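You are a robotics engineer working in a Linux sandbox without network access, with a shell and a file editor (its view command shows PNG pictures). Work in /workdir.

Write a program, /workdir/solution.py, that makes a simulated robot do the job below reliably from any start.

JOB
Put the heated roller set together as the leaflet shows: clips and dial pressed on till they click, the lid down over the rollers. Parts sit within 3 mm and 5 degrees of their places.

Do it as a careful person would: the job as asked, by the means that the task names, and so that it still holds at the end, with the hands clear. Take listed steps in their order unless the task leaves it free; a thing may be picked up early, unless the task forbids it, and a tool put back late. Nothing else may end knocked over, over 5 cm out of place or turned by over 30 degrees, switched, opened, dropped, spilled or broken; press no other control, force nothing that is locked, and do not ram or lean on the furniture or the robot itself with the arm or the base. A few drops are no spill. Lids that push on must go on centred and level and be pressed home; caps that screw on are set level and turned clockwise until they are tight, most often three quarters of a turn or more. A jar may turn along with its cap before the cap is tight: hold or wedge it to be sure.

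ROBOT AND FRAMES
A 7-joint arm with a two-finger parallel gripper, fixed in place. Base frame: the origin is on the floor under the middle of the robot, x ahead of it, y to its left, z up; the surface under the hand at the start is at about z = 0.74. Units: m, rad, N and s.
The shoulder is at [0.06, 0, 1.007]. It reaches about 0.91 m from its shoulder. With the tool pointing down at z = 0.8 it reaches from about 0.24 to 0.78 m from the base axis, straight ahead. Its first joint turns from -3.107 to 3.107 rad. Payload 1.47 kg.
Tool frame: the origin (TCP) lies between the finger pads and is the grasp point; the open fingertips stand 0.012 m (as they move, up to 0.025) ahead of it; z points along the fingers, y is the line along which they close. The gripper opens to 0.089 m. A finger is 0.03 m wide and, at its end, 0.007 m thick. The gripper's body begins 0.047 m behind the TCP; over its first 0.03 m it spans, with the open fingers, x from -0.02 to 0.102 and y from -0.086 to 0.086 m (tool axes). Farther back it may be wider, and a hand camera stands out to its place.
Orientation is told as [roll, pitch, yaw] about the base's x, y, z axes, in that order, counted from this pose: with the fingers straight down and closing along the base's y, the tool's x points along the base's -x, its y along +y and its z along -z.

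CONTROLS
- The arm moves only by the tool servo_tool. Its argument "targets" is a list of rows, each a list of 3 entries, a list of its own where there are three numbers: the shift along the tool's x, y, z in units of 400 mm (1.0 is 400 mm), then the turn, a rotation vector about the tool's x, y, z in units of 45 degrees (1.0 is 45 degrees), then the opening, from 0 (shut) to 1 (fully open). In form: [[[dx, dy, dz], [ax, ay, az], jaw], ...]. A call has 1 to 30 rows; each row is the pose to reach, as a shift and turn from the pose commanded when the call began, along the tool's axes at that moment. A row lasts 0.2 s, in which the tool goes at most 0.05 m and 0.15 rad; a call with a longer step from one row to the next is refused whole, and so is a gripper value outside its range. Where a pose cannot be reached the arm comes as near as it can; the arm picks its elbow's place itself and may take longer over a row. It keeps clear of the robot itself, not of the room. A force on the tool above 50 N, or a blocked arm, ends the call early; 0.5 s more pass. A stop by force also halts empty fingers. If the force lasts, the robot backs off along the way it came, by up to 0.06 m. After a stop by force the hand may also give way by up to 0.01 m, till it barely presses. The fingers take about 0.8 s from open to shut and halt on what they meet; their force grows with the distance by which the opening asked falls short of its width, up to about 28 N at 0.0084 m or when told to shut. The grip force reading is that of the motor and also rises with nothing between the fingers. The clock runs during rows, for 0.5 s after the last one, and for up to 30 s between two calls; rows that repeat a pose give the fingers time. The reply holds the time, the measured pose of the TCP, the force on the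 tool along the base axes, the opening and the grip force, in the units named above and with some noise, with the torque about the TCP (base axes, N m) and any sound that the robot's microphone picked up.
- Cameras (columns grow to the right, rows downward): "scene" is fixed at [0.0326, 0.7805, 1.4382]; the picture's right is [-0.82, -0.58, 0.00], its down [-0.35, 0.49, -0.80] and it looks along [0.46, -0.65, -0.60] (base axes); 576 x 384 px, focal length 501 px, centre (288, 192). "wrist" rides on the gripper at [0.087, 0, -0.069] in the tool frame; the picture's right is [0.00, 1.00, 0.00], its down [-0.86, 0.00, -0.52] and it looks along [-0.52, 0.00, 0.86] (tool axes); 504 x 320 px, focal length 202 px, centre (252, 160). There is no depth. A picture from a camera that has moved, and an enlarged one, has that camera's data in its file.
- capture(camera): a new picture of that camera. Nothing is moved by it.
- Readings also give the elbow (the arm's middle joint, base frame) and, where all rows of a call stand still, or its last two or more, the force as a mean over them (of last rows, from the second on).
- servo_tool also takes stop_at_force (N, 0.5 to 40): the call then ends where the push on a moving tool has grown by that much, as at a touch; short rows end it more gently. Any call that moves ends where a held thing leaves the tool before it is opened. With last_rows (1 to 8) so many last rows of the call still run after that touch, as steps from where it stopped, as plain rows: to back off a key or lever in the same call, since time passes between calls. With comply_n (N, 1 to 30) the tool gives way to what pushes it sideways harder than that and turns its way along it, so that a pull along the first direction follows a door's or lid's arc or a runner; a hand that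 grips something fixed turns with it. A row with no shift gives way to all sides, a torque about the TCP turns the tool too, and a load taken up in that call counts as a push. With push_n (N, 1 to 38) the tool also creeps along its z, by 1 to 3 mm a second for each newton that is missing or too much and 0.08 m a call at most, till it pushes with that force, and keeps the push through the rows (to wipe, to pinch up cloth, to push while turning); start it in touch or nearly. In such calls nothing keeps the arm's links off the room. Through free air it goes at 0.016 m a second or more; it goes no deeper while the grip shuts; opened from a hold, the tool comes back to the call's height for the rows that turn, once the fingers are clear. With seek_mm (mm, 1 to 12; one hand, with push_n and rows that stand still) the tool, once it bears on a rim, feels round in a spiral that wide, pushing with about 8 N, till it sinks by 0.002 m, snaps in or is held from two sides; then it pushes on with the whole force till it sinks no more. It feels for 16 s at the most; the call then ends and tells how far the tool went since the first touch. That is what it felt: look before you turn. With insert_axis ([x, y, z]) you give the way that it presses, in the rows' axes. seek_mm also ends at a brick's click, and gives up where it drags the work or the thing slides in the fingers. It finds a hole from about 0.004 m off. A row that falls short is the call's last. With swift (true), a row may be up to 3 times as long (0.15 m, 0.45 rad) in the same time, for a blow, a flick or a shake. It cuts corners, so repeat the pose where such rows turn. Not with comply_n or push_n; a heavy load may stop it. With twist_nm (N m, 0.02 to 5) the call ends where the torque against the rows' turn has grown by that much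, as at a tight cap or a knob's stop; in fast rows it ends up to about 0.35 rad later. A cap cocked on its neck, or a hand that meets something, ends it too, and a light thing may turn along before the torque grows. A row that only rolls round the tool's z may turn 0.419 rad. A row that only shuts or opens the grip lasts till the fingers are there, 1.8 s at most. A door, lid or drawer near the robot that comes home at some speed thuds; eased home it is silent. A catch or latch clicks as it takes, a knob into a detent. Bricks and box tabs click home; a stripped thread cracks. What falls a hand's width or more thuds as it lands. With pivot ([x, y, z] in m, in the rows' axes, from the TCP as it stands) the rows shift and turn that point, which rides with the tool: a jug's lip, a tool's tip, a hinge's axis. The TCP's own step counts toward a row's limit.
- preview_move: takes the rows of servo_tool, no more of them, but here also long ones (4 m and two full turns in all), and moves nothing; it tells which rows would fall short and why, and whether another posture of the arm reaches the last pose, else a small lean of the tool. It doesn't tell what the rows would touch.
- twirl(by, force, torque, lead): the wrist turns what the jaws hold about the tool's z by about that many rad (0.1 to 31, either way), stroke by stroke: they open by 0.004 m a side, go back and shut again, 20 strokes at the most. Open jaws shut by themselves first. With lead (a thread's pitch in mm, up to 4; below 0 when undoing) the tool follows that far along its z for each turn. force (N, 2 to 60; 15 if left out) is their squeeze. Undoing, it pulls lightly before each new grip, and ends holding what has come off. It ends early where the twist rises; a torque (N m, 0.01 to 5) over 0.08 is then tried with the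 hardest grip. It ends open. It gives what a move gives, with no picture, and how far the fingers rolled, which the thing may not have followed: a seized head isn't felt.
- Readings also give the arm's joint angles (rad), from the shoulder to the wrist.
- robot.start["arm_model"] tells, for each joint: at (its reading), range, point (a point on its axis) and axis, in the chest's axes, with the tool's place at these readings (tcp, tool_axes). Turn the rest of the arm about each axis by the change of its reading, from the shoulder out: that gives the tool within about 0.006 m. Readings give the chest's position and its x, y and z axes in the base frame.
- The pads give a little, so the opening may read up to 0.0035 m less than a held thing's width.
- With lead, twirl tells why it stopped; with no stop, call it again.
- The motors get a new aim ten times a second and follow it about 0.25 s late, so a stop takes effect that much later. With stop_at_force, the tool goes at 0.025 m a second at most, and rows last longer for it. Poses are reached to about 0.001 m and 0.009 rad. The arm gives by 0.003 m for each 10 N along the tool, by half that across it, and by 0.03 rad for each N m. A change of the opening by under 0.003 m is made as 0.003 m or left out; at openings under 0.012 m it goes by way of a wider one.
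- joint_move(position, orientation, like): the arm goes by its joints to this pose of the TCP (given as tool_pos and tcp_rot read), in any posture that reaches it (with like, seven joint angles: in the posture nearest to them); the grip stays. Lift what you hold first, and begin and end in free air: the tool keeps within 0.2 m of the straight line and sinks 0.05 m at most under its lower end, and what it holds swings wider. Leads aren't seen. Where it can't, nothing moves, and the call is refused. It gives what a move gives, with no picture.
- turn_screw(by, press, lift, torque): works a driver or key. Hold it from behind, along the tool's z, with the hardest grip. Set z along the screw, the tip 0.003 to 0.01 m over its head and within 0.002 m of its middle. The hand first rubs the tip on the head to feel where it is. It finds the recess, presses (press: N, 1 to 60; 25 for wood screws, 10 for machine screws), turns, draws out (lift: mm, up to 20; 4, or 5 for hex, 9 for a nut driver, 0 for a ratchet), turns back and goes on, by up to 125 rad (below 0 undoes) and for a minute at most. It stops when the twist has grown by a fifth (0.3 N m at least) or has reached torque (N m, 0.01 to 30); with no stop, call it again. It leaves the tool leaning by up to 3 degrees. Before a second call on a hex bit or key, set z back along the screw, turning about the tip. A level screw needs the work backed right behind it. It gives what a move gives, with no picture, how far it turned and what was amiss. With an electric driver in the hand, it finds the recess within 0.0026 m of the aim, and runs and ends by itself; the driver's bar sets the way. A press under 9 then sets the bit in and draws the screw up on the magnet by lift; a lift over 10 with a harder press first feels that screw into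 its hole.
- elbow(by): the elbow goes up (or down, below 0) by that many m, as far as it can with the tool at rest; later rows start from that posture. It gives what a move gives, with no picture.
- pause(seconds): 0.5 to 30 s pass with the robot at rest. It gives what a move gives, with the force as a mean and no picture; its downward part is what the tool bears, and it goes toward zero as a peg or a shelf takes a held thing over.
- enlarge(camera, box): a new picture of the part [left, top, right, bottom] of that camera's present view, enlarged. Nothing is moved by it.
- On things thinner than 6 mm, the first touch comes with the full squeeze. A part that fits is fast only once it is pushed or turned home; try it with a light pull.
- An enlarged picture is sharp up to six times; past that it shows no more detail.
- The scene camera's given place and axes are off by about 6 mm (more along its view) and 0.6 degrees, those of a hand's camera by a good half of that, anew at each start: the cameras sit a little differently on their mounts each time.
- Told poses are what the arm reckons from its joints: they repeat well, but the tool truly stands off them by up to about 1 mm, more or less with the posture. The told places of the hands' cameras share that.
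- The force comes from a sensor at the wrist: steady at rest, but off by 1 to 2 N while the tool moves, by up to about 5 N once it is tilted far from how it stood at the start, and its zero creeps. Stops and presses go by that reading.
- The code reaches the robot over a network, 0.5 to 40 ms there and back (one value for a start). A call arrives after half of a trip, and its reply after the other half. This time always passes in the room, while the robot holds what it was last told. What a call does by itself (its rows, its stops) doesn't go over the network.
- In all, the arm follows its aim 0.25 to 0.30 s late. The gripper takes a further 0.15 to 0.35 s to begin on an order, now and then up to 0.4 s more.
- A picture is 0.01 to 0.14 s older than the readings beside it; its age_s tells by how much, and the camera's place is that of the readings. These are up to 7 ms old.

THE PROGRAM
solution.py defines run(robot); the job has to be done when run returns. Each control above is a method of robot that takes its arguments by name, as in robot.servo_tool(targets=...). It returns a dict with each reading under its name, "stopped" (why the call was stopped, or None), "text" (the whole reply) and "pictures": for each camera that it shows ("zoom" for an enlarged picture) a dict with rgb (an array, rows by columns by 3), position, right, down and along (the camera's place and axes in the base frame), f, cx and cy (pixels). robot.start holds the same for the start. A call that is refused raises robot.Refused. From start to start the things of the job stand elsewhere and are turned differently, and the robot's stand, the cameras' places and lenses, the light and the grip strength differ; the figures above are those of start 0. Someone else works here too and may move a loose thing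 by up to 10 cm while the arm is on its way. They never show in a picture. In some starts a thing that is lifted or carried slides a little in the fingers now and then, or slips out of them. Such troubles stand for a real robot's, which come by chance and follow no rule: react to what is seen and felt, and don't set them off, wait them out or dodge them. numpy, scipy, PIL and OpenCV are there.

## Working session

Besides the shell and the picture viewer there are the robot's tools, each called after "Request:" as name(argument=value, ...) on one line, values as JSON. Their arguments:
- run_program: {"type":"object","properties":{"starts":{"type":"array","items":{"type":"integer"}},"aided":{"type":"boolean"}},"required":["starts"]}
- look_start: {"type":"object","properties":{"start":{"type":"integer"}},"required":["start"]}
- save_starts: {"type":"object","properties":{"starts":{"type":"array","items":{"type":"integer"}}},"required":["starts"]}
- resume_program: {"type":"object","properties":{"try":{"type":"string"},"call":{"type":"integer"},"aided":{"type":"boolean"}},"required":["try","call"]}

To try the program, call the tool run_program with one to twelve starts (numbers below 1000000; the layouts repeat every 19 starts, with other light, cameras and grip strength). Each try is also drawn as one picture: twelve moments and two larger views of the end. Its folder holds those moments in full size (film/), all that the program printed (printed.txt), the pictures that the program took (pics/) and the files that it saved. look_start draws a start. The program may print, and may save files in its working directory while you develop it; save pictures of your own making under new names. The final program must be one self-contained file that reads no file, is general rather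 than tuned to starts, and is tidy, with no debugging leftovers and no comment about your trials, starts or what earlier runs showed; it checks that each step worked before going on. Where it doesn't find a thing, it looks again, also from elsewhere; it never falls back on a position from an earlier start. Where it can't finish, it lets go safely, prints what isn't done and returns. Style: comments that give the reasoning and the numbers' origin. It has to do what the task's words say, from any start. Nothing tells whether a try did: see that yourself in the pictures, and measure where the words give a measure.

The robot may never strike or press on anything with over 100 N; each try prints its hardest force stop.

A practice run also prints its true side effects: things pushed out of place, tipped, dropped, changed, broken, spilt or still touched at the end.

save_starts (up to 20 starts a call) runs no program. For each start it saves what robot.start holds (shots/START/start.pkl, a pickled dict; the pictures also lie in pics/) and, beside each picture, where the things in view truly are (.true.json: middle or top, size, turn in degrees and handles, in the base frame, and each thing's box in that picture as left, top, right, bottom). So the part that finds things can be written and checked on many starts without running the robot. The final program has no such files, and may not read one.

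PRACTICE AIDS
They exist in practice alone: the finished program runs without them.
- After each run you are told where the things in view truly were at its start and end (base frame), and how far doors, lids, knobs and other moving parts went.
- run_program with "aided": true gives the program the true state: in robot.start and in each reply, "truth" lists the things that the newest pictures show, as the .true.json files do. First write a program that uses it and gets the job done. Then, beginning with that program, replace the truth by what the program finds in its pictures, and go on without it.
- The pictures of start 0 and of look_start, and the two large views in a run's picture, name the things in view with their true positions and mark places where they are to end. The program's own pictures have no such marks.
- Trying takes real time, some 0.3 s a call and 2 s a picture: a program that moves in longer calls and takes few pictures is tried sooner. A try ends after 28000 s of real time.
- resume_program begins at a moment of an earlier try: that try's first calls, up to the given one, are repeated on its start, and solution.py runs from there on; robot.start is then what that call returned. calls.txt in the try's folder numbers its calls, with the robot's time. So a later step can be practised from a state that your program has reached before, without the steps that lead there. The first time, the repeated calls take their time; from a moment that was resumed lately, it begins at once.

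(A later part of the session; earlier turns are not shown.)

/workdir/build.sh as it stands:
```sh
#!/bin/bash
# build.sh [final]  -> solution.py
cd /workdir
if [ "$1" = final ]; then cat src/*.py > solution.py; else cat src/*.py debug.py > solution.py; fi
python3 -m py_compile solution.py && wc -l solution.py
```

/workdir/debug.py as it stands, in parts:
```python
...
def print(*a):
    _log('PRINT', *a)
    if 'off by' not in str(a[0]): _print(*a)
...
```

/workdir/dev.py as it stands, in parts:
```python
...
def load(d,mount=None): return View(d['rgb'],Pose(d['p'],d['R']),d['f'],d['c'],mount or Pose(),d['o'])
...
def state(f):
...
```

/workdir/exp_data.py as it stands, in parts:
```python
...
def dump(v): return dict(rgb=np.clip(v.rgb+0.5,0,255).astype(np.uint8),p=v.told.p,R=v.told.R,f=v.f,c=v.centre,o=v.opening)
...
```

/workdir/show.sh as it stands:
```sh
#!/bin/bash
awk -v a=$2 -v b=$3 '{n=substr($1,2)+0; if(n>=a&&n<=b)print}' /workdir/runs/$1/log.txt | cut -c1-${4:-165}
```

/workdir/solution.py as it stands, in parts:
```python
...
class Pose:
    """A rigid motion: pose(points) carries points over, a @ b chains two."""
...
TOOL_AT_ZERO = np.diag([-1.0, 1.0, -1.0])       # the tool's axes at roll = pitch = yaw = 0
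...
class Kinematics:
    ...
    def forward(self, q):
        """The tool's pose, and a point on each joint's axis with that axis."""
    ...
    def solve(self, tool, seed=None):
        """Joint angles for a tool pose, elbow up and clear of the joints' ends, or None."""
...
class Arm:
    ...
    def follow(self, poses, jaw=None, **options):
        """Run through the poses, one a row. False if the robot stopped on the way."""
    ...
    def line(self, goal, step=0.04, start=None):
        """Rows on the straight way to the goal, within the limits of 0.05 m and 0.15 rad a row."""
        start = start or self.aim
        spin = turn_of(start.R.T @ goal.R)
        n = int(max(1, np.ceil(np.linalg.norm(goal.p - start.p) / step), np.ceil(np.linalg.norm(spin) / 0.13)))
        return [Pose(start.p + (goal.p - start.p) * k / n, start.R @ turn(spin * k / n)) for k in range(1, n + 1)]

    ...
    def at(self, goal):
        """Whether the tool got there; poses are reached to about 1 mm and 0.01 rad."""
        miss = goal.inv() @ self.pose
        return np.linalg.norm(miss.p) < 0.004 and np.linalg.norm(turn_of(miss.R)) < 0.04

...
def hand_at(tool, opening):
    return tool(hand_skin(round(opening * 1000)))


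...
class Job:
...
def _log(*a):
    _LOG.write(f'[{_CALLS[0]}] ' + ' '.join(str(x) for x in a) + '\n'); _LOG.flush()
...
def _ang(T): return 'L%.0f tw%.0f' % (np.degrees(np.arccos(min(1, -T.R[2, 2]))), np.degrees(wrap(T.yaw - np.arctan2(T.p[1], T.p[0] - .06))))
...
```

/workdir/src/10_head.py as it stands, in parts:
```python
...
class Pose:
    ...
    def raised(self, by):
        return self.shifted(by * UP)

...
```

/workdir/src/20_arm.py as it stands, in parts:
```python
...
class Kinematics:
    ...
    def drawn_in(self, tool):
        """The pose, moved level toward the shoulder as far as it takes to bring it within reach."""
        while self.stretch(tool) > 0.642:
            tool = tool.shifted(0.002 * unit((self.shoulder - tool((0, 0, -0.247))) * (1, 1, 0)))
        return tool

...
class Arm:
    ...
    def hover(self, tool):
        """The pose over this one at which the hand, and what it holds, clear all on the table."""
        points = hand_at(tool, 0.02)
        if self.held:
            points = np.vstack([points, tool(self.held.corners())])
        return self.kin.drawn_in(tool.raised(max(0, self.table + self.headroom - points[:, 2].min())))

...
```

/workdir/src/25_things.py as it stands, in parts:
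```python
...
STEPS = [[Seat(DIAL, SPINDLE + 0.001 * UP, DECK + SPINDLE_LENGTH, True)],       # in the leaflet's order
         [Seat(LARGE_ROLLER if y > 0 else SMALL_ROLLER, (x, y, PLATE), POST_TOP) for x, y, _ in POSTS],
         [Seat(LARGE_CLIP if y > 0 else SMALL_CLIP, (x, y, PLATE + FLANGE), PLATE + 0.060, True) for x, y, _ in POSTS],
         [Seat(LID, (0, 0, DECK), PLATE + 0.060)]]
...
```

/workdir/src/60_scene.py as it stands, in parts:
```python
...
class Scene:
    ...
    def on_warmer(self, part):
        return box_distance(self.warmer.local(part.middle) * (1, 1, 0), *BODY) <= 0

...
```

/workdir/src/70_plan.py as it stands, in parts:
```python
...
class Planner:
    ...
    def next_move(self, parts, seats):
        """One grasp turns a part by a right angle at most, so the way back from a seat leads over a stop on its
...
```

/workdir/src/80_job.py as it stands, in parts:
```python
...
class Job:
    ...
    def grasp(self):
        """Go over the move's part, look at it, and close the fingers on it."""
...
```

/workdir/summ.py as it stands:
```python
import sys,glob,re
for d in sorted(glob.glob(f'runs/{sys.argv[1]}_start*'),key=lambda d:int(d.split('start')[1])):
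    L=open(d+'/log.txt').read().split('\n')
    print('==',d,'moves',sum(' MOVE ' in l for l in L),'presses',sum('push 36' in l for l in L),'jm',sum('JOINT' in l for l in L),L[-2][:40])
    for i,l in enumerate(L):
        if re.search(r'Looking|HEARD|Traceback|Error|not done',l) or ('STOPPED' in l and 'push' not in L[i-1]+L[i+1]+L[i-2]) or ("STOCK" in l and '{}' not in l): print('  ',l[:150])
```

View /workdir/pics/a.png

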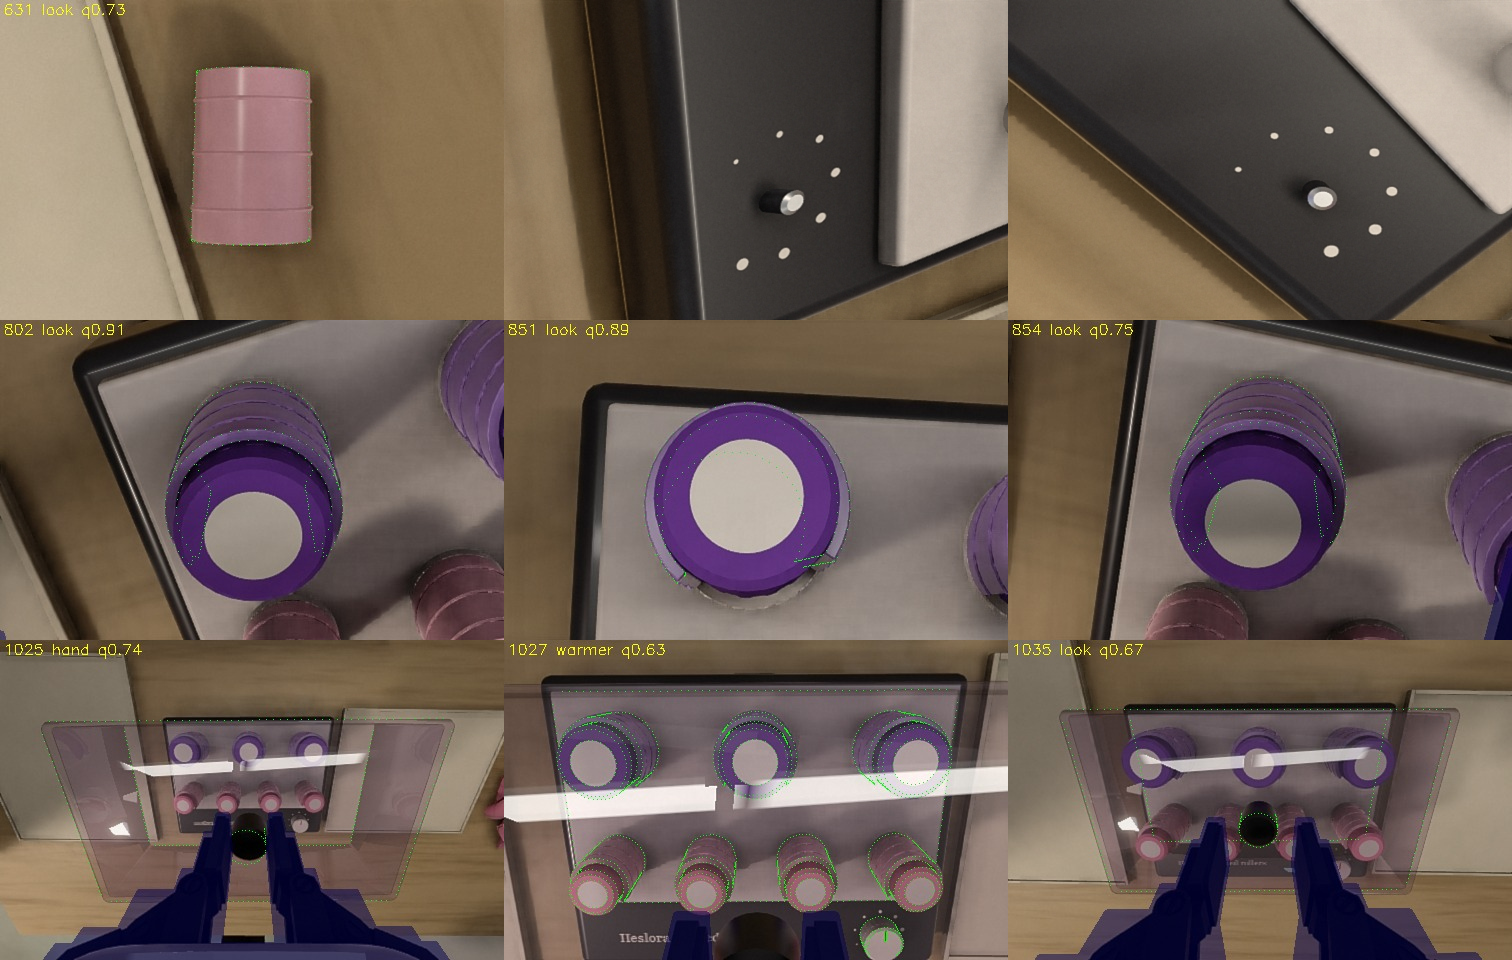

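```bash
cd /workdir
grep "push" runs/015_start42/log.txt | cut -c1-130
cat > t_x.py <<'E'
from dev import *
import re
seq=[]
for r in ('015_start39','015_start42','015_start40'):
  for f in sorted(glob.glob(f'runs/{r}/m0*.pkl'))[8:]:
    job=state(f); sc=job.scene; arm=job.arm
    seats=[s for s in STEPS[2] if s not in sc.filled]
    if not seats or sum(len(s) for s in STEPS[:2])>len(sc.filled): continue
    parts=[p for p in sc.loose if isinstance(p.kind,Clip)]
    if r[-2:]!=sys.argv[1] and not (sys.argv[1]=='39' and r[-2:]=='40'): continue
    m=job.planner.next_move([p for p in parts if sc.on_warmer(p)] or parts,seats)
    if not m: continue
    for T in (m.part.pose@m.grasp.tool,m.goal.pose@m.grasp.tool):
        T=arm.hover(T).raised(0.02); T=arm.kin.drawn_in(T); seq.append((T.p,T.R))
    pickle.dump(seq,open(f'/workdir/seq{sys.argv[1]}.pkl','wb'))
print(len(seq))
E
(timeout 400 python3 t_x.py 39 &) ; timeout 400 python3 t_x.py 42; sleep 20
```

```text
[79]   push 20 [ 0.6  0.1 -0.9] F[-2. -1. 15.] o0.0260 g21.7 | [ 0.1  0.2 -0.5] F[1. 0. 1.] o0.0260 g21.6 click=False
[87]   push 28 [-0.8 -0.  -3.5] F[-6.  0. 20.] o0.0000 g15.8 | [-0.5 -0.  -3.3] F[-1. -0.  2.] o0.0000 g15.8 click=True
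[257]   push 20 [ 0.6 -0.1  1.5] F[-1. -1. 18.] o0.0316 g21.8 | [0.1 0.1 1.6] F[ 4. -1. -0.] o0.0316 g22.0 click=True
[281]   push 20 [0.3 0.1 1.9] F[-1. -0. 14.] o0.0423 g21.8 | [-0.8  0.4  2.4] F[ 1. -1.  2.] o0.0423 g22.2 click=False
[290]   push 36 [ 0.2  0.4 -0.5] F[-2. -1. 21.] o0.0356 g4.9 | [ 0.   0.5 -0.3] F[ 0. -1.  1.] o0.0356 g4.8 click=True
[361]   push 20 [-0.  -0.5  0.9] F[-3. -3. 19.] o0.0316 g21.7 | [ 0.4 -0.2  1.6] F[ 1. -1.  2.] o0.0316 g22.0 click=False
[370]   push 36 [ 0.1  0.3 -1.3] F[-5.  1. 24.] o0.0260 g5.4 | [-0.2  0.1 -1.1] F[-0.  1.  1.] o0.0260 g5.3 click=False
[410]   push 20 [-0.3 -0.2  1.4] F[-2. -1. 19.] o0.0316 g21.7 | [-0.5 -0.   2.2] F[ 0. -1.  3.] o0.0316 g22.5 click=True
[448]   push 20 [0.1 0.3 1.1] F[-2. -0. 16.] o0.0416 g21.9 | [-0.1  0.5  1.2] F[ 2. -0.  1.] o0.0416 g21.7 click=True
[489]   push 20 [ 0.3 -0.1  1.4] F[-2. -2. 15.] o0.0416 g21.7 | [-0.1  0.3  1.4] F[ 3. -0.  1.] o0.0416 g22.1 click=True
[528]   push 20 [ 0.4 -0.2  1.6] F[-5. -2. 19.] o0.0316 g22.0 | [0.2 0.3 1.7] F[ 0. -1.  1.] o0.0316 g21.8 click=False
[537]   push 36 [ 0.3  0.5 -1.7] F[-8.  1. 26.] o0.0256 g5.3 | [-0.1  0.5 -1.5] F[-0.  0.  2.] o0.0256 g5.6 click=False
[578]   push 20 [-0.1  0.2  1.8] F[-6.  0. 20.] o0.0316 g21.5 | [-0.   0.1  2.6] F[-1. -0.  2.] o0.0316 g22.1 click=True
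[634]   push 20 [0.9 0.2 2.3] F[-3. -0. 18.] o0.0316 g22.0 | [0.1 0.4 2.3] F[ 2. -1.  1.] o0.0316 g21.7 click=False
[643]   push 36 [ 0.5  0.7 -0.9] F[-6.  1. 25.] o0.0260 g20.5 | [ 0.2  0.7 -0.8] F[1. 1. 0.] o0.0260 g20.1 click=False
[717]   push 20 [0.4 0.1 1.9] F[-1. -0. 18.] o0.0316 g21.9 | [ 0.1 -0.3  2.5] F[ 0. -0.  1.] o0.0316 g21.5 click=False
[726]   push 36 [ 0.5  0.6 -0.7] F[-4. -0. 25.] o0.0256 g5.4 | [ 0.2  0.7 -0.6] F[ 0. -0.  1.] o0.0256 g6.0 click=False
[764]   push 20 [-0.4  0.2  1.7] F[-4. -0. 20.] o0.0316 g22.2 | [-0.5 -0.2  2.2] F[-0. -1.  3.] o0.0316 g22.0 click=True
42
```

```bash
cd /workdir; cat > exp4.py <<'E'

def _work(self):
    arm = self.arm; kin = arm.kin
    seq = [Pose(*x) for f in (39, 42) for x in _pk.load(open(f'/workdir/seq{f}.pkl', 'rb'))]
    mode = 'J' if arm.pose.p[1] > 0.5 or open('/workdir/mode.txt').read().strip() == 'J' else 'S'
    for goal in seq:
        q0, q1 = arm.q, kin.solve(goal); t0 = _LAST[0]['t'] if _LAST[0] else 0
        if q1 is None: continue
        path = [kin.forward(q0 + (q1 - q0) * k / 12)[0] for k in range(13)]
        H = [hand_at(T, 0.02) for T in path]
        dip = min(H[0][:, 2].min(), H[-1][:, 2].min()) - min(h[:, 2].min() for h in H)
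        out = max(h[:, 0].max() for h in H) - max(H[0][:, 0].max(), H[-1][:, 0].max())
        side = max(np.abs(h[:, 1]).max() for h in H) - max(np.abs(H[0][:, 1]).max(), np.abs(H[-1][:, 1]).max())
        note = ''
        if mode == 'J' and dip < 0.03:
            angles = Rotation.from_matrix(goal.R @ TOOL_AT_ZERO).as_euler("xyz")
            try: arm.note(arm.robot.joint_move(position=goal.p.tolist(), orientation=angles.tolist(), like=q1.tolist())); arm.aim = goal
            except arm.robot.Refused as e: note = 'REFUSED ' + str(e)[:200]
        else:
            n = int(np.ceil(max(np.linalg.norm(goal.p - arm.aim.p) / 0.03, np.abs(q1 - q0).max() / 0.1, 1))); rows = [arm.aim]
            for k in range(1, n): rows += arm.line(arm.hover(kin.forward(q0 + (q1 - q0) * k / n)[0]), 0.048, rows[-1])
            rows += arm.line(goal, 0.048, rows[-1]); arm.follow(rows[1:]); note = 'servo'
        _log(f'{_ang(goal)} dq {np.round(q1 - q0, 1)} dip {dip:.3f} out {out:.3f} side {side:.3f} at {arm.at(goal)} qerr {np.round(arm.q - q1, 1)} t {_LAST[0]["t"] - t0:.1f} {note}')
        if not arm.at(goal): arm.aim = arm.pose
Job.work = _work
E
echo S > mode.txt; ./build.sh; cat exp4.py >> solution.py
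```

```text
1787 solution.py
```

Request:
run_program(starts=[4], aided=true)

```text
start 4: the program ran to its end; ended at 440 s after 110 calls; force stops 0; side effects: none; picture: runs/016_start4/film.png
truly, at the start (base frame, m): roller warmer middle [0.703, -0.018, 0.786], turned -89.0 degrees; large roller middle [0.615, 0.39, 0.778], turned -90.0 degrees; large roller middle [0.489, 0.229, 0.77], turned -12.0 degrees; large roller middle [0.685, 0.295, 0.778], turned -90.0 degrees; small roller middle [0.61, 0.325, 0.778], turned -90.0 degrees; small roller middle [0.657, 0.211, 0.778], turned 49.0 degrees; small roller middle [0.682, 0.37, 0.778], turned -90.0 degrees; small roller middle [0.855, 0.097, 0.77], turned -31.0 degrees; warmer lid middle [0.8, 0.295, 0.799], turned -90.0 degrees; large roller clip middle [0.451, -0.298, 0.757], turned 173.0 degrees; large roller clip middle [0.559, -0.338, 0.757], turned -132.0 degrees; large roller clip middle [0.713, -0.298, 0.77], turned -60.0 degrees; small roller clip middle [0.563, -0.253, 0.753], turned 151.0 degrees; small roller clip middle [0.645, -0.203, 0.77], turned -110.0 degrees; small roller clip middle [0.684, -0.39, 0.761], turned -167.0 degrees; small roller clip middle [0.727, -0.243, 0.761], turned 4.0 degrees
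truly, at the end (base frame, m): roller warmer middle [0.703, -0.018, 0.786], turned -89.0 degrees; large roller middle [0.615, 0.39, 0.778], turned -90.0 degrees; large roller middle [0.489, 0.229, 0.77], turned -12.0 degrees; large roller middle [0.685, 0.295, 0.778], turned -90.0 degrees; small roller middle [0.61, 0.325, 0.778], turned -90.0 degrees; small roller middle [0.657, 0.211, 0.778], turned 49.0 degrees; small roller middle [0.682, 0.37, 0.778], turned -90.0 degrees; small roller middle [0.855, 0.097, 0.77], turned -31.0 degrees; warmer lid middle [0.8, 0.295, 0.799], turned -90.0 degrees; large roller clip middle [0.451, -0.298, 0.757], turned 173.0 degrees; large roller clip middle [0.559, -0.338, 0.757], turned -132.0 degrees; large roller clip middle [0.713, -0.298, 0.77], turned -60.0 degrees; small roller clip middle [0.563, -0.253, 0.753], turned 151.0 degrees; small roller clip middle [0.645, -0.203, 0.77], turned -110.0 degrees; small roller clip middle [0.684, -0.39, 0.761], turned -167.0 degrees; small roller clip middle [0.727, -0.243, 0.761], turned 4.0 degrees
done
```

```bash
cd /workdir; cat > t_tr.py <<'E'
import re,sys,numpy as np
L=[l for l in open(sys.argv[1]+'/log.txt') if ' dq ' in l]; print(len(L))
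T=0
for l in L:
    qe=np.array(re.search(r'qerr \[(.*?)\]',l).group(1).split(),float); v=[float(re.search(k+r' (\S+)',l).group(1)) for k in ('dip','out','side',' t')]; T+=v[3]
    if 'False' in l or abs(qe).max()>0.7 or v[0]>.03 or v[1]>.03 or v[2]>.05 or 'REF' in l: print(re.sub(r'\s+',' ',l)[:260])
print('time',T)
E
python3 t_tr.py runs/016_start4; echo J > mode.txt
```

```text
102
[6] L50 tw34 dq [-0.4 -0.5 -0.2 1. 1.5 -1.4 -1.9] dip 0.014 out 0.006 side 0.000 at True qerr [-0.7 0.1 0.8 0.1 -0.5 -0.3 0.3] t 5.6 servo 
[7] L40 tw4 dq [ 0.4 0.2 -0.9 -0.7 -0.9 1.7 1.5] dip 0.048 out 0.007 side 0.000 at True qerr [-0. 0. 0.1 -0. -0. 0. 0. ] t 6.2 servo 
[10] L50 tw-3 dq [ 0.5 -0.2 -0.5 0.8 0.4 -1.5 -0.3] dip 0.034 out 0.002 side 0.040 at True qerr [ 0.7 0. -0.8 0. -0.2 0. 0.2] t 3.6 servo 
[12] L40 tw-97 dq [-1.8 -0.2 0.7 -0.3 0.7 1.6 0.9] dip 0.068 out 0.002 side 0.000 at True qerr [ 2. 0.3 -2.1 -0. 0.1 0.1 -0.1] t 8.2 servo 
[13] L50 tw-55 dq [-1.5 0.2 2. -0.5 -2. -0.4 1.1] dip 0.034 out 0.000 side 0.019 at True qerr [ 2.4 -1. -2.2 -0. -0.4 0.4 0.1] t 4.8 servo 
[15] L40 tw5 dq [-2.7 1.3 2.2 -0.6 1.5 0.7 -2.1] dip 0.000 out 0.001 side 0.000 at True qerr [ 2.5 -1.7 -2. -0. -0.6 0.2 0.4] t 7.8 servo 
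[16] L0 tw4 dq [-2.5 1. 2. 1. 0.6 -1.2 -0.5] dip 0.000 out 0.000 side 0.015 at True qerr [ 1.7 -0.6 -1.6 -0. -0.6 0.1 0.4] t 6.0 servo 
[17] L0 tw5 dq [-0.9 1. 1.6 -0.6 0.6 0. -0.5] dip 0.000 out 0.000 side 0.000 at True qerr [ 2.4 -1.3 -2. -0. -0.8 0.2 0.4] t 4.1 servo 
[19] L50 tw-58 dq [-2.8 1.4 2. 0.2 -0.3 -0.4 1.6] dip 0.000 out 0.000 side 0.000 at True qerr [ 0.7 0.2 -0.9 0.1 0.6 -0.3 -0.3] t 8.4 servo 
[20] L40 tw5 dq [-1. -0.1 0.9 -0.5 0.4 1.3 -1.7] dip 0.062 out 0.002 side 0.000 at True qerr [ 0.2 0. -0.3 0. 0.1 0. -0.1] t 5.2 servo 
[26] L40 tw-71 dq [-0.7 -0.2 0.3 0.1 1.5 0.3 -1.5] dip 0.047 out 0.000 side 0.000 at True qerr [ 0.3 0. -0.3 0. 0. 0. -0. ] t 3.6 servo 
[38] L40 tw-71 dq [-0.5 -0.2 0.1 0.1 1.5 0.3 -1.5] dip 0.045 out 0.000 side 0.000 at True qerr [ 0.2 -0. -0.2 0. 0. 0. -0. ] t 3.8 servo 
[44] L40 tw-40 dq [-1.1 0.5 0.4 -0.8 1.8 1.2 -1.5] dip 0.032 out 0.000 side 0.000 at True qerr [ 0.2 0. -0.3 -0. 0.1 0. -0.1] t 5.4 servo 
[45] L50 tw-33 dq [ 0.5 -0.5 0.3 0.9 -2. -1.3 1.6] dip 0.032 out 0.000 side 0.000 at True qerr [ 0.4 0. -0.4 0. 0. -0. -0. ] t 5.0 servo 
[50] L40 tw-93 dq [-0.4 -0.2 0.1 -0.2 0.9 1.6 0.8] dip 0.062 out 0.000 side 0.000 at True qerr [ 0.2 -0. -0.2 0. -0. -0. 0. ] t 5.4 servo 
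[51] L50 tw-37 dq [-0.3 0.4 0.1 -0.3 -2.1 -0.6 1. ] dip 0.043 out 0.000 side 0.000 at True qerr [ 0.4 0. -0.4 0. 0.1 -0.1 -0. ] t 5.0 servo 
[52] L40 tw-40 dq [-0.9 0.2 0.5 -0.5 1.6 1.3 -1.4] dip 0.042 out 0.000 side 0.000 at True qerr [ 0.1 0. -0.2 0. 0.1 0. -0.1] t 5.3 servo 
[56] L40 tw-39 dq [ 0.3 0.3 -0.4 -0.7 -0.5 0.5 2.7] dip 0.003 out 0.033 side 0.000 at True qerr [-0. -0. 0. 0. -0. -0. 0.] t 6.2 servo 
[59] L50 tw-89 dq [ 0.2 0.1 -0.4 0. -0.6 0.2 2.1] dip 0.032 out 0.000 side 0.000 at True qerr [ 0.2 0. -0.3 0. 0.1 -0.1 -0.1] t 4.8 servo 
[60] L40 tw-40 dq [-1.1 -0.2 0.3 0.1 1. 0.4 -1.6] dip 0.043 out 0.000 side 0.000 at True qerr [ 0. -0. -0. 0. 0. -0. -0.] t 3.8 servo 
[70] L40 tw-16 dq [-0.6 -0.3 0.6 0.1 0.9 1.2 -1.4] dip 0.054 out 0.000 side 0.039 at True qerr [ 0.1 -0. -0.1 0. 0. 0. -0. ] t 5.0 servo 
[72] L55 tw-5 dq [ 0.4 0.5 -0.3 -0. 0.7 -1.8 0.6] dip 0.059 out 0.000 side 0.018 at True qerr [ 0.3 0. -0.3 0. -0.2 0. 0.3] t 4.3 servo 
[74] L40 tw-89 dq [-0.9 -0.2 0.4 -0.2 0.7 1.6 0.7] dip 0.066 out 0.001 side 0.000 at True qerr [ 0.5 0. -0.5 0. 0. 0. -0. ] t 6.1 servo 
[76] L35 tw87 dq [ 0.2 -0. 0.5 -0. -1.4 -0.1 -1.8] dip 0.035 out 0.038 side 0.000 at True qerr [ 0.1 0. -0.1 -0. 0. -0. -0. ] t 8.4 servo 
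[77] L55 tw-5 dq [-0.1 0.2 0. 0.2 0.8 -1.7 0.8] dip 0.060 out 0.000 side 0.010 at True qerr [-0. -0. 0. 0. 0. -0. -0.] t 4.0 servo 
[79] L40 tw-18 dq [ 0.4 0.3 0.4 -1. -0.2 2.2 0.3] dip 0.077 out 0.018 side 0.000 at True qerr [ 0.1 -0. -0.1 0. 0. -0. -0. ] t 5.2 servo 
[82] L50 tw-60 dq [-0.4 -0.7 0.2 1.1 -1.3 -0.1 2.3] dip 0.013 out 0.000 side 0.000 at True qerr [ 1.3 0.2 -1.3 0. 0.2 -0.2 -0.1] t 5.2 servo 
[83] L40 tw-18 dq [-0.7 0.3 1.3 -0.9 1.1 1.1 -1.8] dip 0.031 out 0.000 side 0.000 at True qerr [ 0.2 0. -0.3 -0. 0.1 0. -0.1] t 6.0 servo 
[86] L50 tw89 dq [-1.1 -0.2 0.3 0.4 0.6 0.3 -2.2] dip 0.032 out 0.000 side 0.000 at True qerr [ 0. 0. -0. -0. 0. 0. -0.] t 5.8 servo 
[91] L40 tw-89 dq [ 0.2 -0.2 -0.4 -0.2 0.7 1.6 1.1] dip 0.065 out 0.000 side 0.000 at True qerr [-0.1 0. 0.2 0. -0. -0. 0. ] t 6.0 servo 
[93] L35 tw87 dq [ 0.8 -0. -0.2 -0. -1.3 -0. -1.8] dip 0.034 out 0.037 side 0.000 at True qerr [-0.4 0. 0.4 -0. -0. 0. 0. ] t 8.7 servo 
[94] L55 tw6 dq [-0.1 0.2 -0.4 0.2 0.4 -1.7 1. ] dip 0.059 out 0.000 side 0.000 at True qerr [-0.1 0. 0.2 0. 0.1 0. -0.1] t 4.3 servo 
[95] L16 tw-66 dq [ 0.1 0.5 -0.3 -1.4 -0.1 1.7 1.3] dip 0.034 out 0.026 side 0.000 at True qerr [ 0.2 0. -0.3 -0. 0.3 -0. -0.1] t 4.2 servo 
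[101] L50 tw11 dq [-0.6 -0.2 0.5 0.9 -0.4 -1.5 0.2] dip 0.033 out 0.002 side 0.040 at True qerr [-0.1 0. 0.3 0. 0.6 0. -0.5] t 3.6 servo 
[102] L40 tw-89 dq [ 0.6 -0.3 -0.8 -0.1 0.5 1.5 1.4] dip 0.072 out 0.000 side 0.001 at True qerr [-0.4 0. 0.4 0. -0. -0. 0. ] t 6.0 servo 
[107] L40 tw-99 dq [ 0.4 -0.3 -0.2 0.1 1.7 1.5 0.4] dip 0.050 out 0.000 side 0.066 at True qerr [-0.5 0. 0.5 0. -0. -0. 0. ] t 7.2 servo 
[109] L35 tw77 dq [ 1.1 0.1 -0.5 -0.2 -1.3 0.2 -1.8] dip 0.032 out 0.038 side 0.000 at True qerr [-0.8 0.1 0.8 -0. -0.1 0.1 0.1] t 9.6 servo 
[110] L55 tw11 dq [-0.3 0.2 -0.6 0.2 0.1 -1.9 0.9] dip 0.063 out 0.008 side 0.000 at True qerr [-0.1 0. 0.1 0. 0.1 0. -0.1] t 4.4 servo 
time 439.6
```

Request:
run_program(starts=[4], aided=true)

```text
start 4: the program ran to its end; ended at 322 s after 106 calls; force stops 0; side effects: none; picture: runs/017_start4/film.png
truly, at the start (base frame, m): roller warmer middle [0.703, -0.018, 0.786], turned -89.0 degrees; large roller middle [0.615, 0.39, 0.778], turned -90.0 degrees; large roller middle [0.489, 0.229, 0.77], turned -12.0 degrees; large roller middle [0.685, 0.295, 0.778], turned -90.0 degrees; small roller middle [0.61, 0.325, 0.778], turned -90.0 degrees; small roller middle [0.657, 0.211, 0.778], turned 49.0 degrees; small roller middle [0.682, 0.37, 0.778], turned -90.0 degrees; small roller middle [0.855, 0.097, 0.77], turned -31.0 degrees; warmer lid middle [0.8, 0.295, 0.799], turned -90.0 degrees; large roller clip middle [0.451, -0.298, 0.757], turned 173.0 degrees; large roller clip middle [0.559, -0.338, 0.757], turned -132.0 degrees; large roller clip middle [0.713, -0.298, 0.77], turned -60.0 degrees; small roller clip middle [0.563, -0.253, 0.753], turned 151.0 degrees; small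 roller clip middle [0.645, -0.203, 0.77], turned -110.0 degrees; small roller clip middle [0.684, -0.39, 0.761], turned -167.0 degrees; small roller clip middle [0.727, -0.243, 0.761], turned 4.0 degrees
truly, at the end (base frame, m): roller warmer middle [0.703, -0.018, 0.786], turned -89.0 degrees; large roller middle [0.615, 0.39, 0.778], turned -90.0 degrees; large roller middle [0.489, 0.229, 0.77], turned -12.0 degrees; large roller middle [0.685, 0.295, 0.778], turned -90.0 degrees; small roller middle [0.61, 0.325, 0.778], turned -90.0 degrees; small roller middle [0.657, 0.211, 0.778], turned 49.0 degrees; small roller middle [0.682, 0.37, 0.778], turned -90.0 degrees; small roller middle [0.855, 0.097, 0.77], turned -31.0 degrees; warmer lid middle [0.8, 0.295, 0.799], turned -90.0 degrees; large roller clip middle [0.451, -0.298, 0.757], turned 173.0 degrees; large roller clip middle [0.559, -0.338, 0.757], turned -132.0 degrees; large roller clip middle [0.713, -0.298, 0.77], turned -60.0 degrees; small roller clip middle [0.563, -0.253, 0.753], turned 151.0 degrees; small roller clip middle [0.645, -0.203, 0.77], turned -110.0 degrees; small roller clip middle [0.684, -0.39, 0.761], turned -167.0 degrees; small roller clip middle [0.727, -0.243, 0.761], turned 4.0 degrees
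done
```

```bash
cd /workdir; python3 t_tr.py runs/017_start4
```

```text
102
[11] L40 tw-97 dq [-1.2 -0.2 0.1 -0.3 0.5 1.6 1. ] dip 0.061 out 0.002 side 0.000 at True qerr [ 1.5 -0.5 -1.4 0.1 -0.6 -0.3 0.5] t 9.4 servo 
[23] L40 tw-71 dq [-0.3 -0.2 -0. 0.1 1.5 0.2 -1.5] dip 0.044 out 0.000 side 0.000 at True qerr [-0. 0. 0. -0. -0. 0. -0.] t 3.9 servo 
[35] L40 tw-71 dq [-0.3 -0.2 -0. 0.1 1.5 0.2 -1.5] dip 0.044 out 0.000 side 0.000 at True qerr [ 0. -0. -0. -0. 0. 0. -0.] t 4.0 servo 
[41] L40 tw-40 dq [-0.8 0.5 0.1 -0.8 1.8 1.2 -1.6] dip 0.033 out 0.000 side 0.000 at True qerr [ 0. -0. -0. -0. 0. 0. -0.] t 5.1 servo 
[42] L50 tw-33 dq [ 0.7 -0.5 -0. 0.9 -1.9 -1.2 1.6] dip 0.032 out 0.000 side 0.000 at True qerr [ 0.1 -0. -0.1 0. 0. -0. -0. ] t 5.4 servo 
[43] L40 tw-39 dq [-0.8 0.5 0.1 -0.9 1.9 1.3 -1.6] dip 0.031 out 0.000 side 0.000 at True qerr [ 0. 0. -0. -0. 0. 0. -0.] t 5.4 servo 
[47] L40 tw-93 dq [-0.2 -0.2 -0.1 -0.2 0.7 1.6 0.9] dip 0.063 out 0.000 side 0.000 at True qerr [ 0.1 -0. -0.1 -0. -0. -0. 0. ] t 5.3 servo 
[48] L50 tw-37 dq [-0.3 0.4 0. -0.3 -2.1 -0.6 1. ] dip 0.043 out 0.000 side 0.000 at True qerr [ 0.2 0. -0.2 0. 0.1 -0.1 -0. ] t 5.0 servo 
[49] L40 tw-40 dq [-0.8 0.2 0.3 -0.5 1.7 1.2 -1.4] dip 0.041 out 0.000 side 0.000 at True qerr [ 0.1 -0. -0.1 0. 0. 0. -0. ] t 5.0 servo 
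[53] L40 tw-39 dq [-0.1 0.4 0.1 -0.6 -0.6 0.5 2.8] dip 0.005 out 0.036 side 0.000 at True qerr [ 0. -0. -0. 0. 0. 0. -0.] t 3.9 
[57] L40 tw-40 dq [-0.9 -0.2 -0. 0.1 1.2 0.3 -1.6] dip 0.038 out 0.000 side 0.000 at True qerr [-0.1 0. 0.2 0. -0.1 -0. 0.1] t 4.0 servo 
[67] L40 tw-16 dq [-0.2 -0.3 0. 0.2 1.3 1. -1.6] dip 0.037 out 0.000 side 0.034 at True qerr [-0.3 0. 0.3 -0. -0.1 -0. 0.1] t 5.0 servo 
[69] L55 tw-5 dq [ 0.2 0.5 -0.1 -0. 0.7 -1.8 0.6] dip 0.060 out 0.000 side 0.020 at True qerr [ 0.2 0. -0.2 0. -0.1 0. 0.2] t 4.4 servo 
[71] L40 tw-89 dq [-0.7 -0.2 0.2 -0.1 0.4 1.6 1. ] dip 0.060 out 0.001 side 0.000 at True qerr [ 0.5 0. -0.5 -0. 0. 0. -0. ] t 5.8 servo 
[73] L35 tw87 dq [ 0.2 -0. 0.5 0. -1.4 -0.1 -1.8] dip 0.034 out 0.038 side 0.000 at True qerr [ 0.1 0. -0.1 0. 0. -0. -0. ] t 9.2 servo 
[74] L55 tw-5 dq [-0.1 0.2 -0. 0.2 0.9 -1.7 0.8] dip 0.060 out 0.000 side 0.009 at True qerr [-0. -0. 0. 0. 0. -0. -0.] t 4.0 servo 
[76] L40 tw-18 dq [ 0.5 0.3 0.1 -1. -0.3 2.2 0.5] dip 0.073 out 0.026 side 0.000 at True qerr [ 0. 0. -0. -0. 0. 0. -0.] t 5.2 servo 
[88] L40 tw-89 dq [-0. -0.2 -0.2 -0.1 1. 1.6 0.7] dip 0.061 out 0.000 side 0.000 at True qerr [-0.2 0. 0.2 0. -0. -0. 0. ] t 6.2 servo 
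[90] L35 tw87 dq [ 0.8 -0. -0.2 -0. -1.3 -0. -1.8] dip 0.034 out 0.037 side 0.000 at True qerr [-0.5 0. 0.5 -0. -0. 0. 0. ] t 8.8 servo 
[91] L55 tw6 dq [-0.1 0.2 -0.4 0.2 0.4 -1.7 1. ] dip 0.059 out 0.000 side 0.000 at True qerr [-0.1 0. 0.1 0. 0. 0. -0.1] t 4.2 servo 
[92] L16 tw-66 dq [ 0.1 0.5 -0.2 -1.4 -0. 1.7 1.3] dip 0.032 out 0.025 side 0.000 at True qerr [ 0.2 0. -0.4 0. 0.3 -0. -0.1] t 4.2 servo 
[98] L50 tw11 dq [-0.6 -0.3 0.5 0.9 -0.4 -1.5 0.2] dip 0.034 out 0.002 side 0.041 at True qerr [-0.2 0. 0.3 0. 0.6 0. -0.6] t 3.7 servo 
[99] L40 tw-89 dq [ 0.6 -0.3 -0.8 -0.1 0.5 1.5 1.4] dip 0.072 out 0.000 side 0.001 at True qerr [-0.4 0. 0.4 0. -0. -0. 0. ] t 6.8 servo 
[103] L40 tw-99 dq [ 0.6 -0.4 -0.5 0. 1.1 1.4 1. ] dip 0.066 out 0.000 side 0.027 at True qerr [-0.5 0. 0.6 0. -0. -0. 0. ] t 6.6 servo 
[105] L35 tw77 dq [ 1.2 0.1 -0.6 -0.2 -1.3 0.2 -1.8] dip 0.033 out 0.038 side 0.000 at True qerr [-0.8 0.1 0.9 -0. -0.2 0.1 0.1] t 8.8 servo 
[106] L55 tw11 dq [-0.2 0.1 -0.6 0.2 0.2 -1.9 0.9] dip 0.065 out 0.008 side 0.000 at True qerr [-0.1 0. 0.1 0. 0. 0. -0.1] t 4.4 servo 
time 322.0999999999999
```

```bash
cd /workdir && ls && wc -l src/*.py && cat build.sh
```

```text
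__pycache__
base.py
build.sh
cal.pkl
debug.py
dev.py
e1.npy
exp2.py
exp3.py
exp4.py
exp_data.py
meas.py
meas2.py
meas3.py
meas4.py
meas5.py
mode.txt
obs.pkl
pics
resume.txt
runs
seq39.pkl
seq42.pkl
shots
show.sh
solution.py
src
start0
summ.py
t_all.py
t_cal.py
t_cov.py
t_find.py
t_lid.py
t_pl.py
t_plan.py
t_tr.py
t_x.py
tile.py
   80 src/10_head.py
  219 src/20_arm.py
  313 src/25_things.py
  124 src/30_view.py
  133 src/40_fit.py
  328 src/50_find.py
  122 src/60_scene.py
  123 src/70_plan.py
  245 src/80_job.py
 1687 total
#!/bin/bash
# build.sh [final]  -> solution.py
cd /workdir
if [ "$1" = final ]; then cat src/*.py > solution.py; else cat src/*.py debug.py > solution.py; fi
python3 -m py_compile solution.py && wc -l solution.py
```

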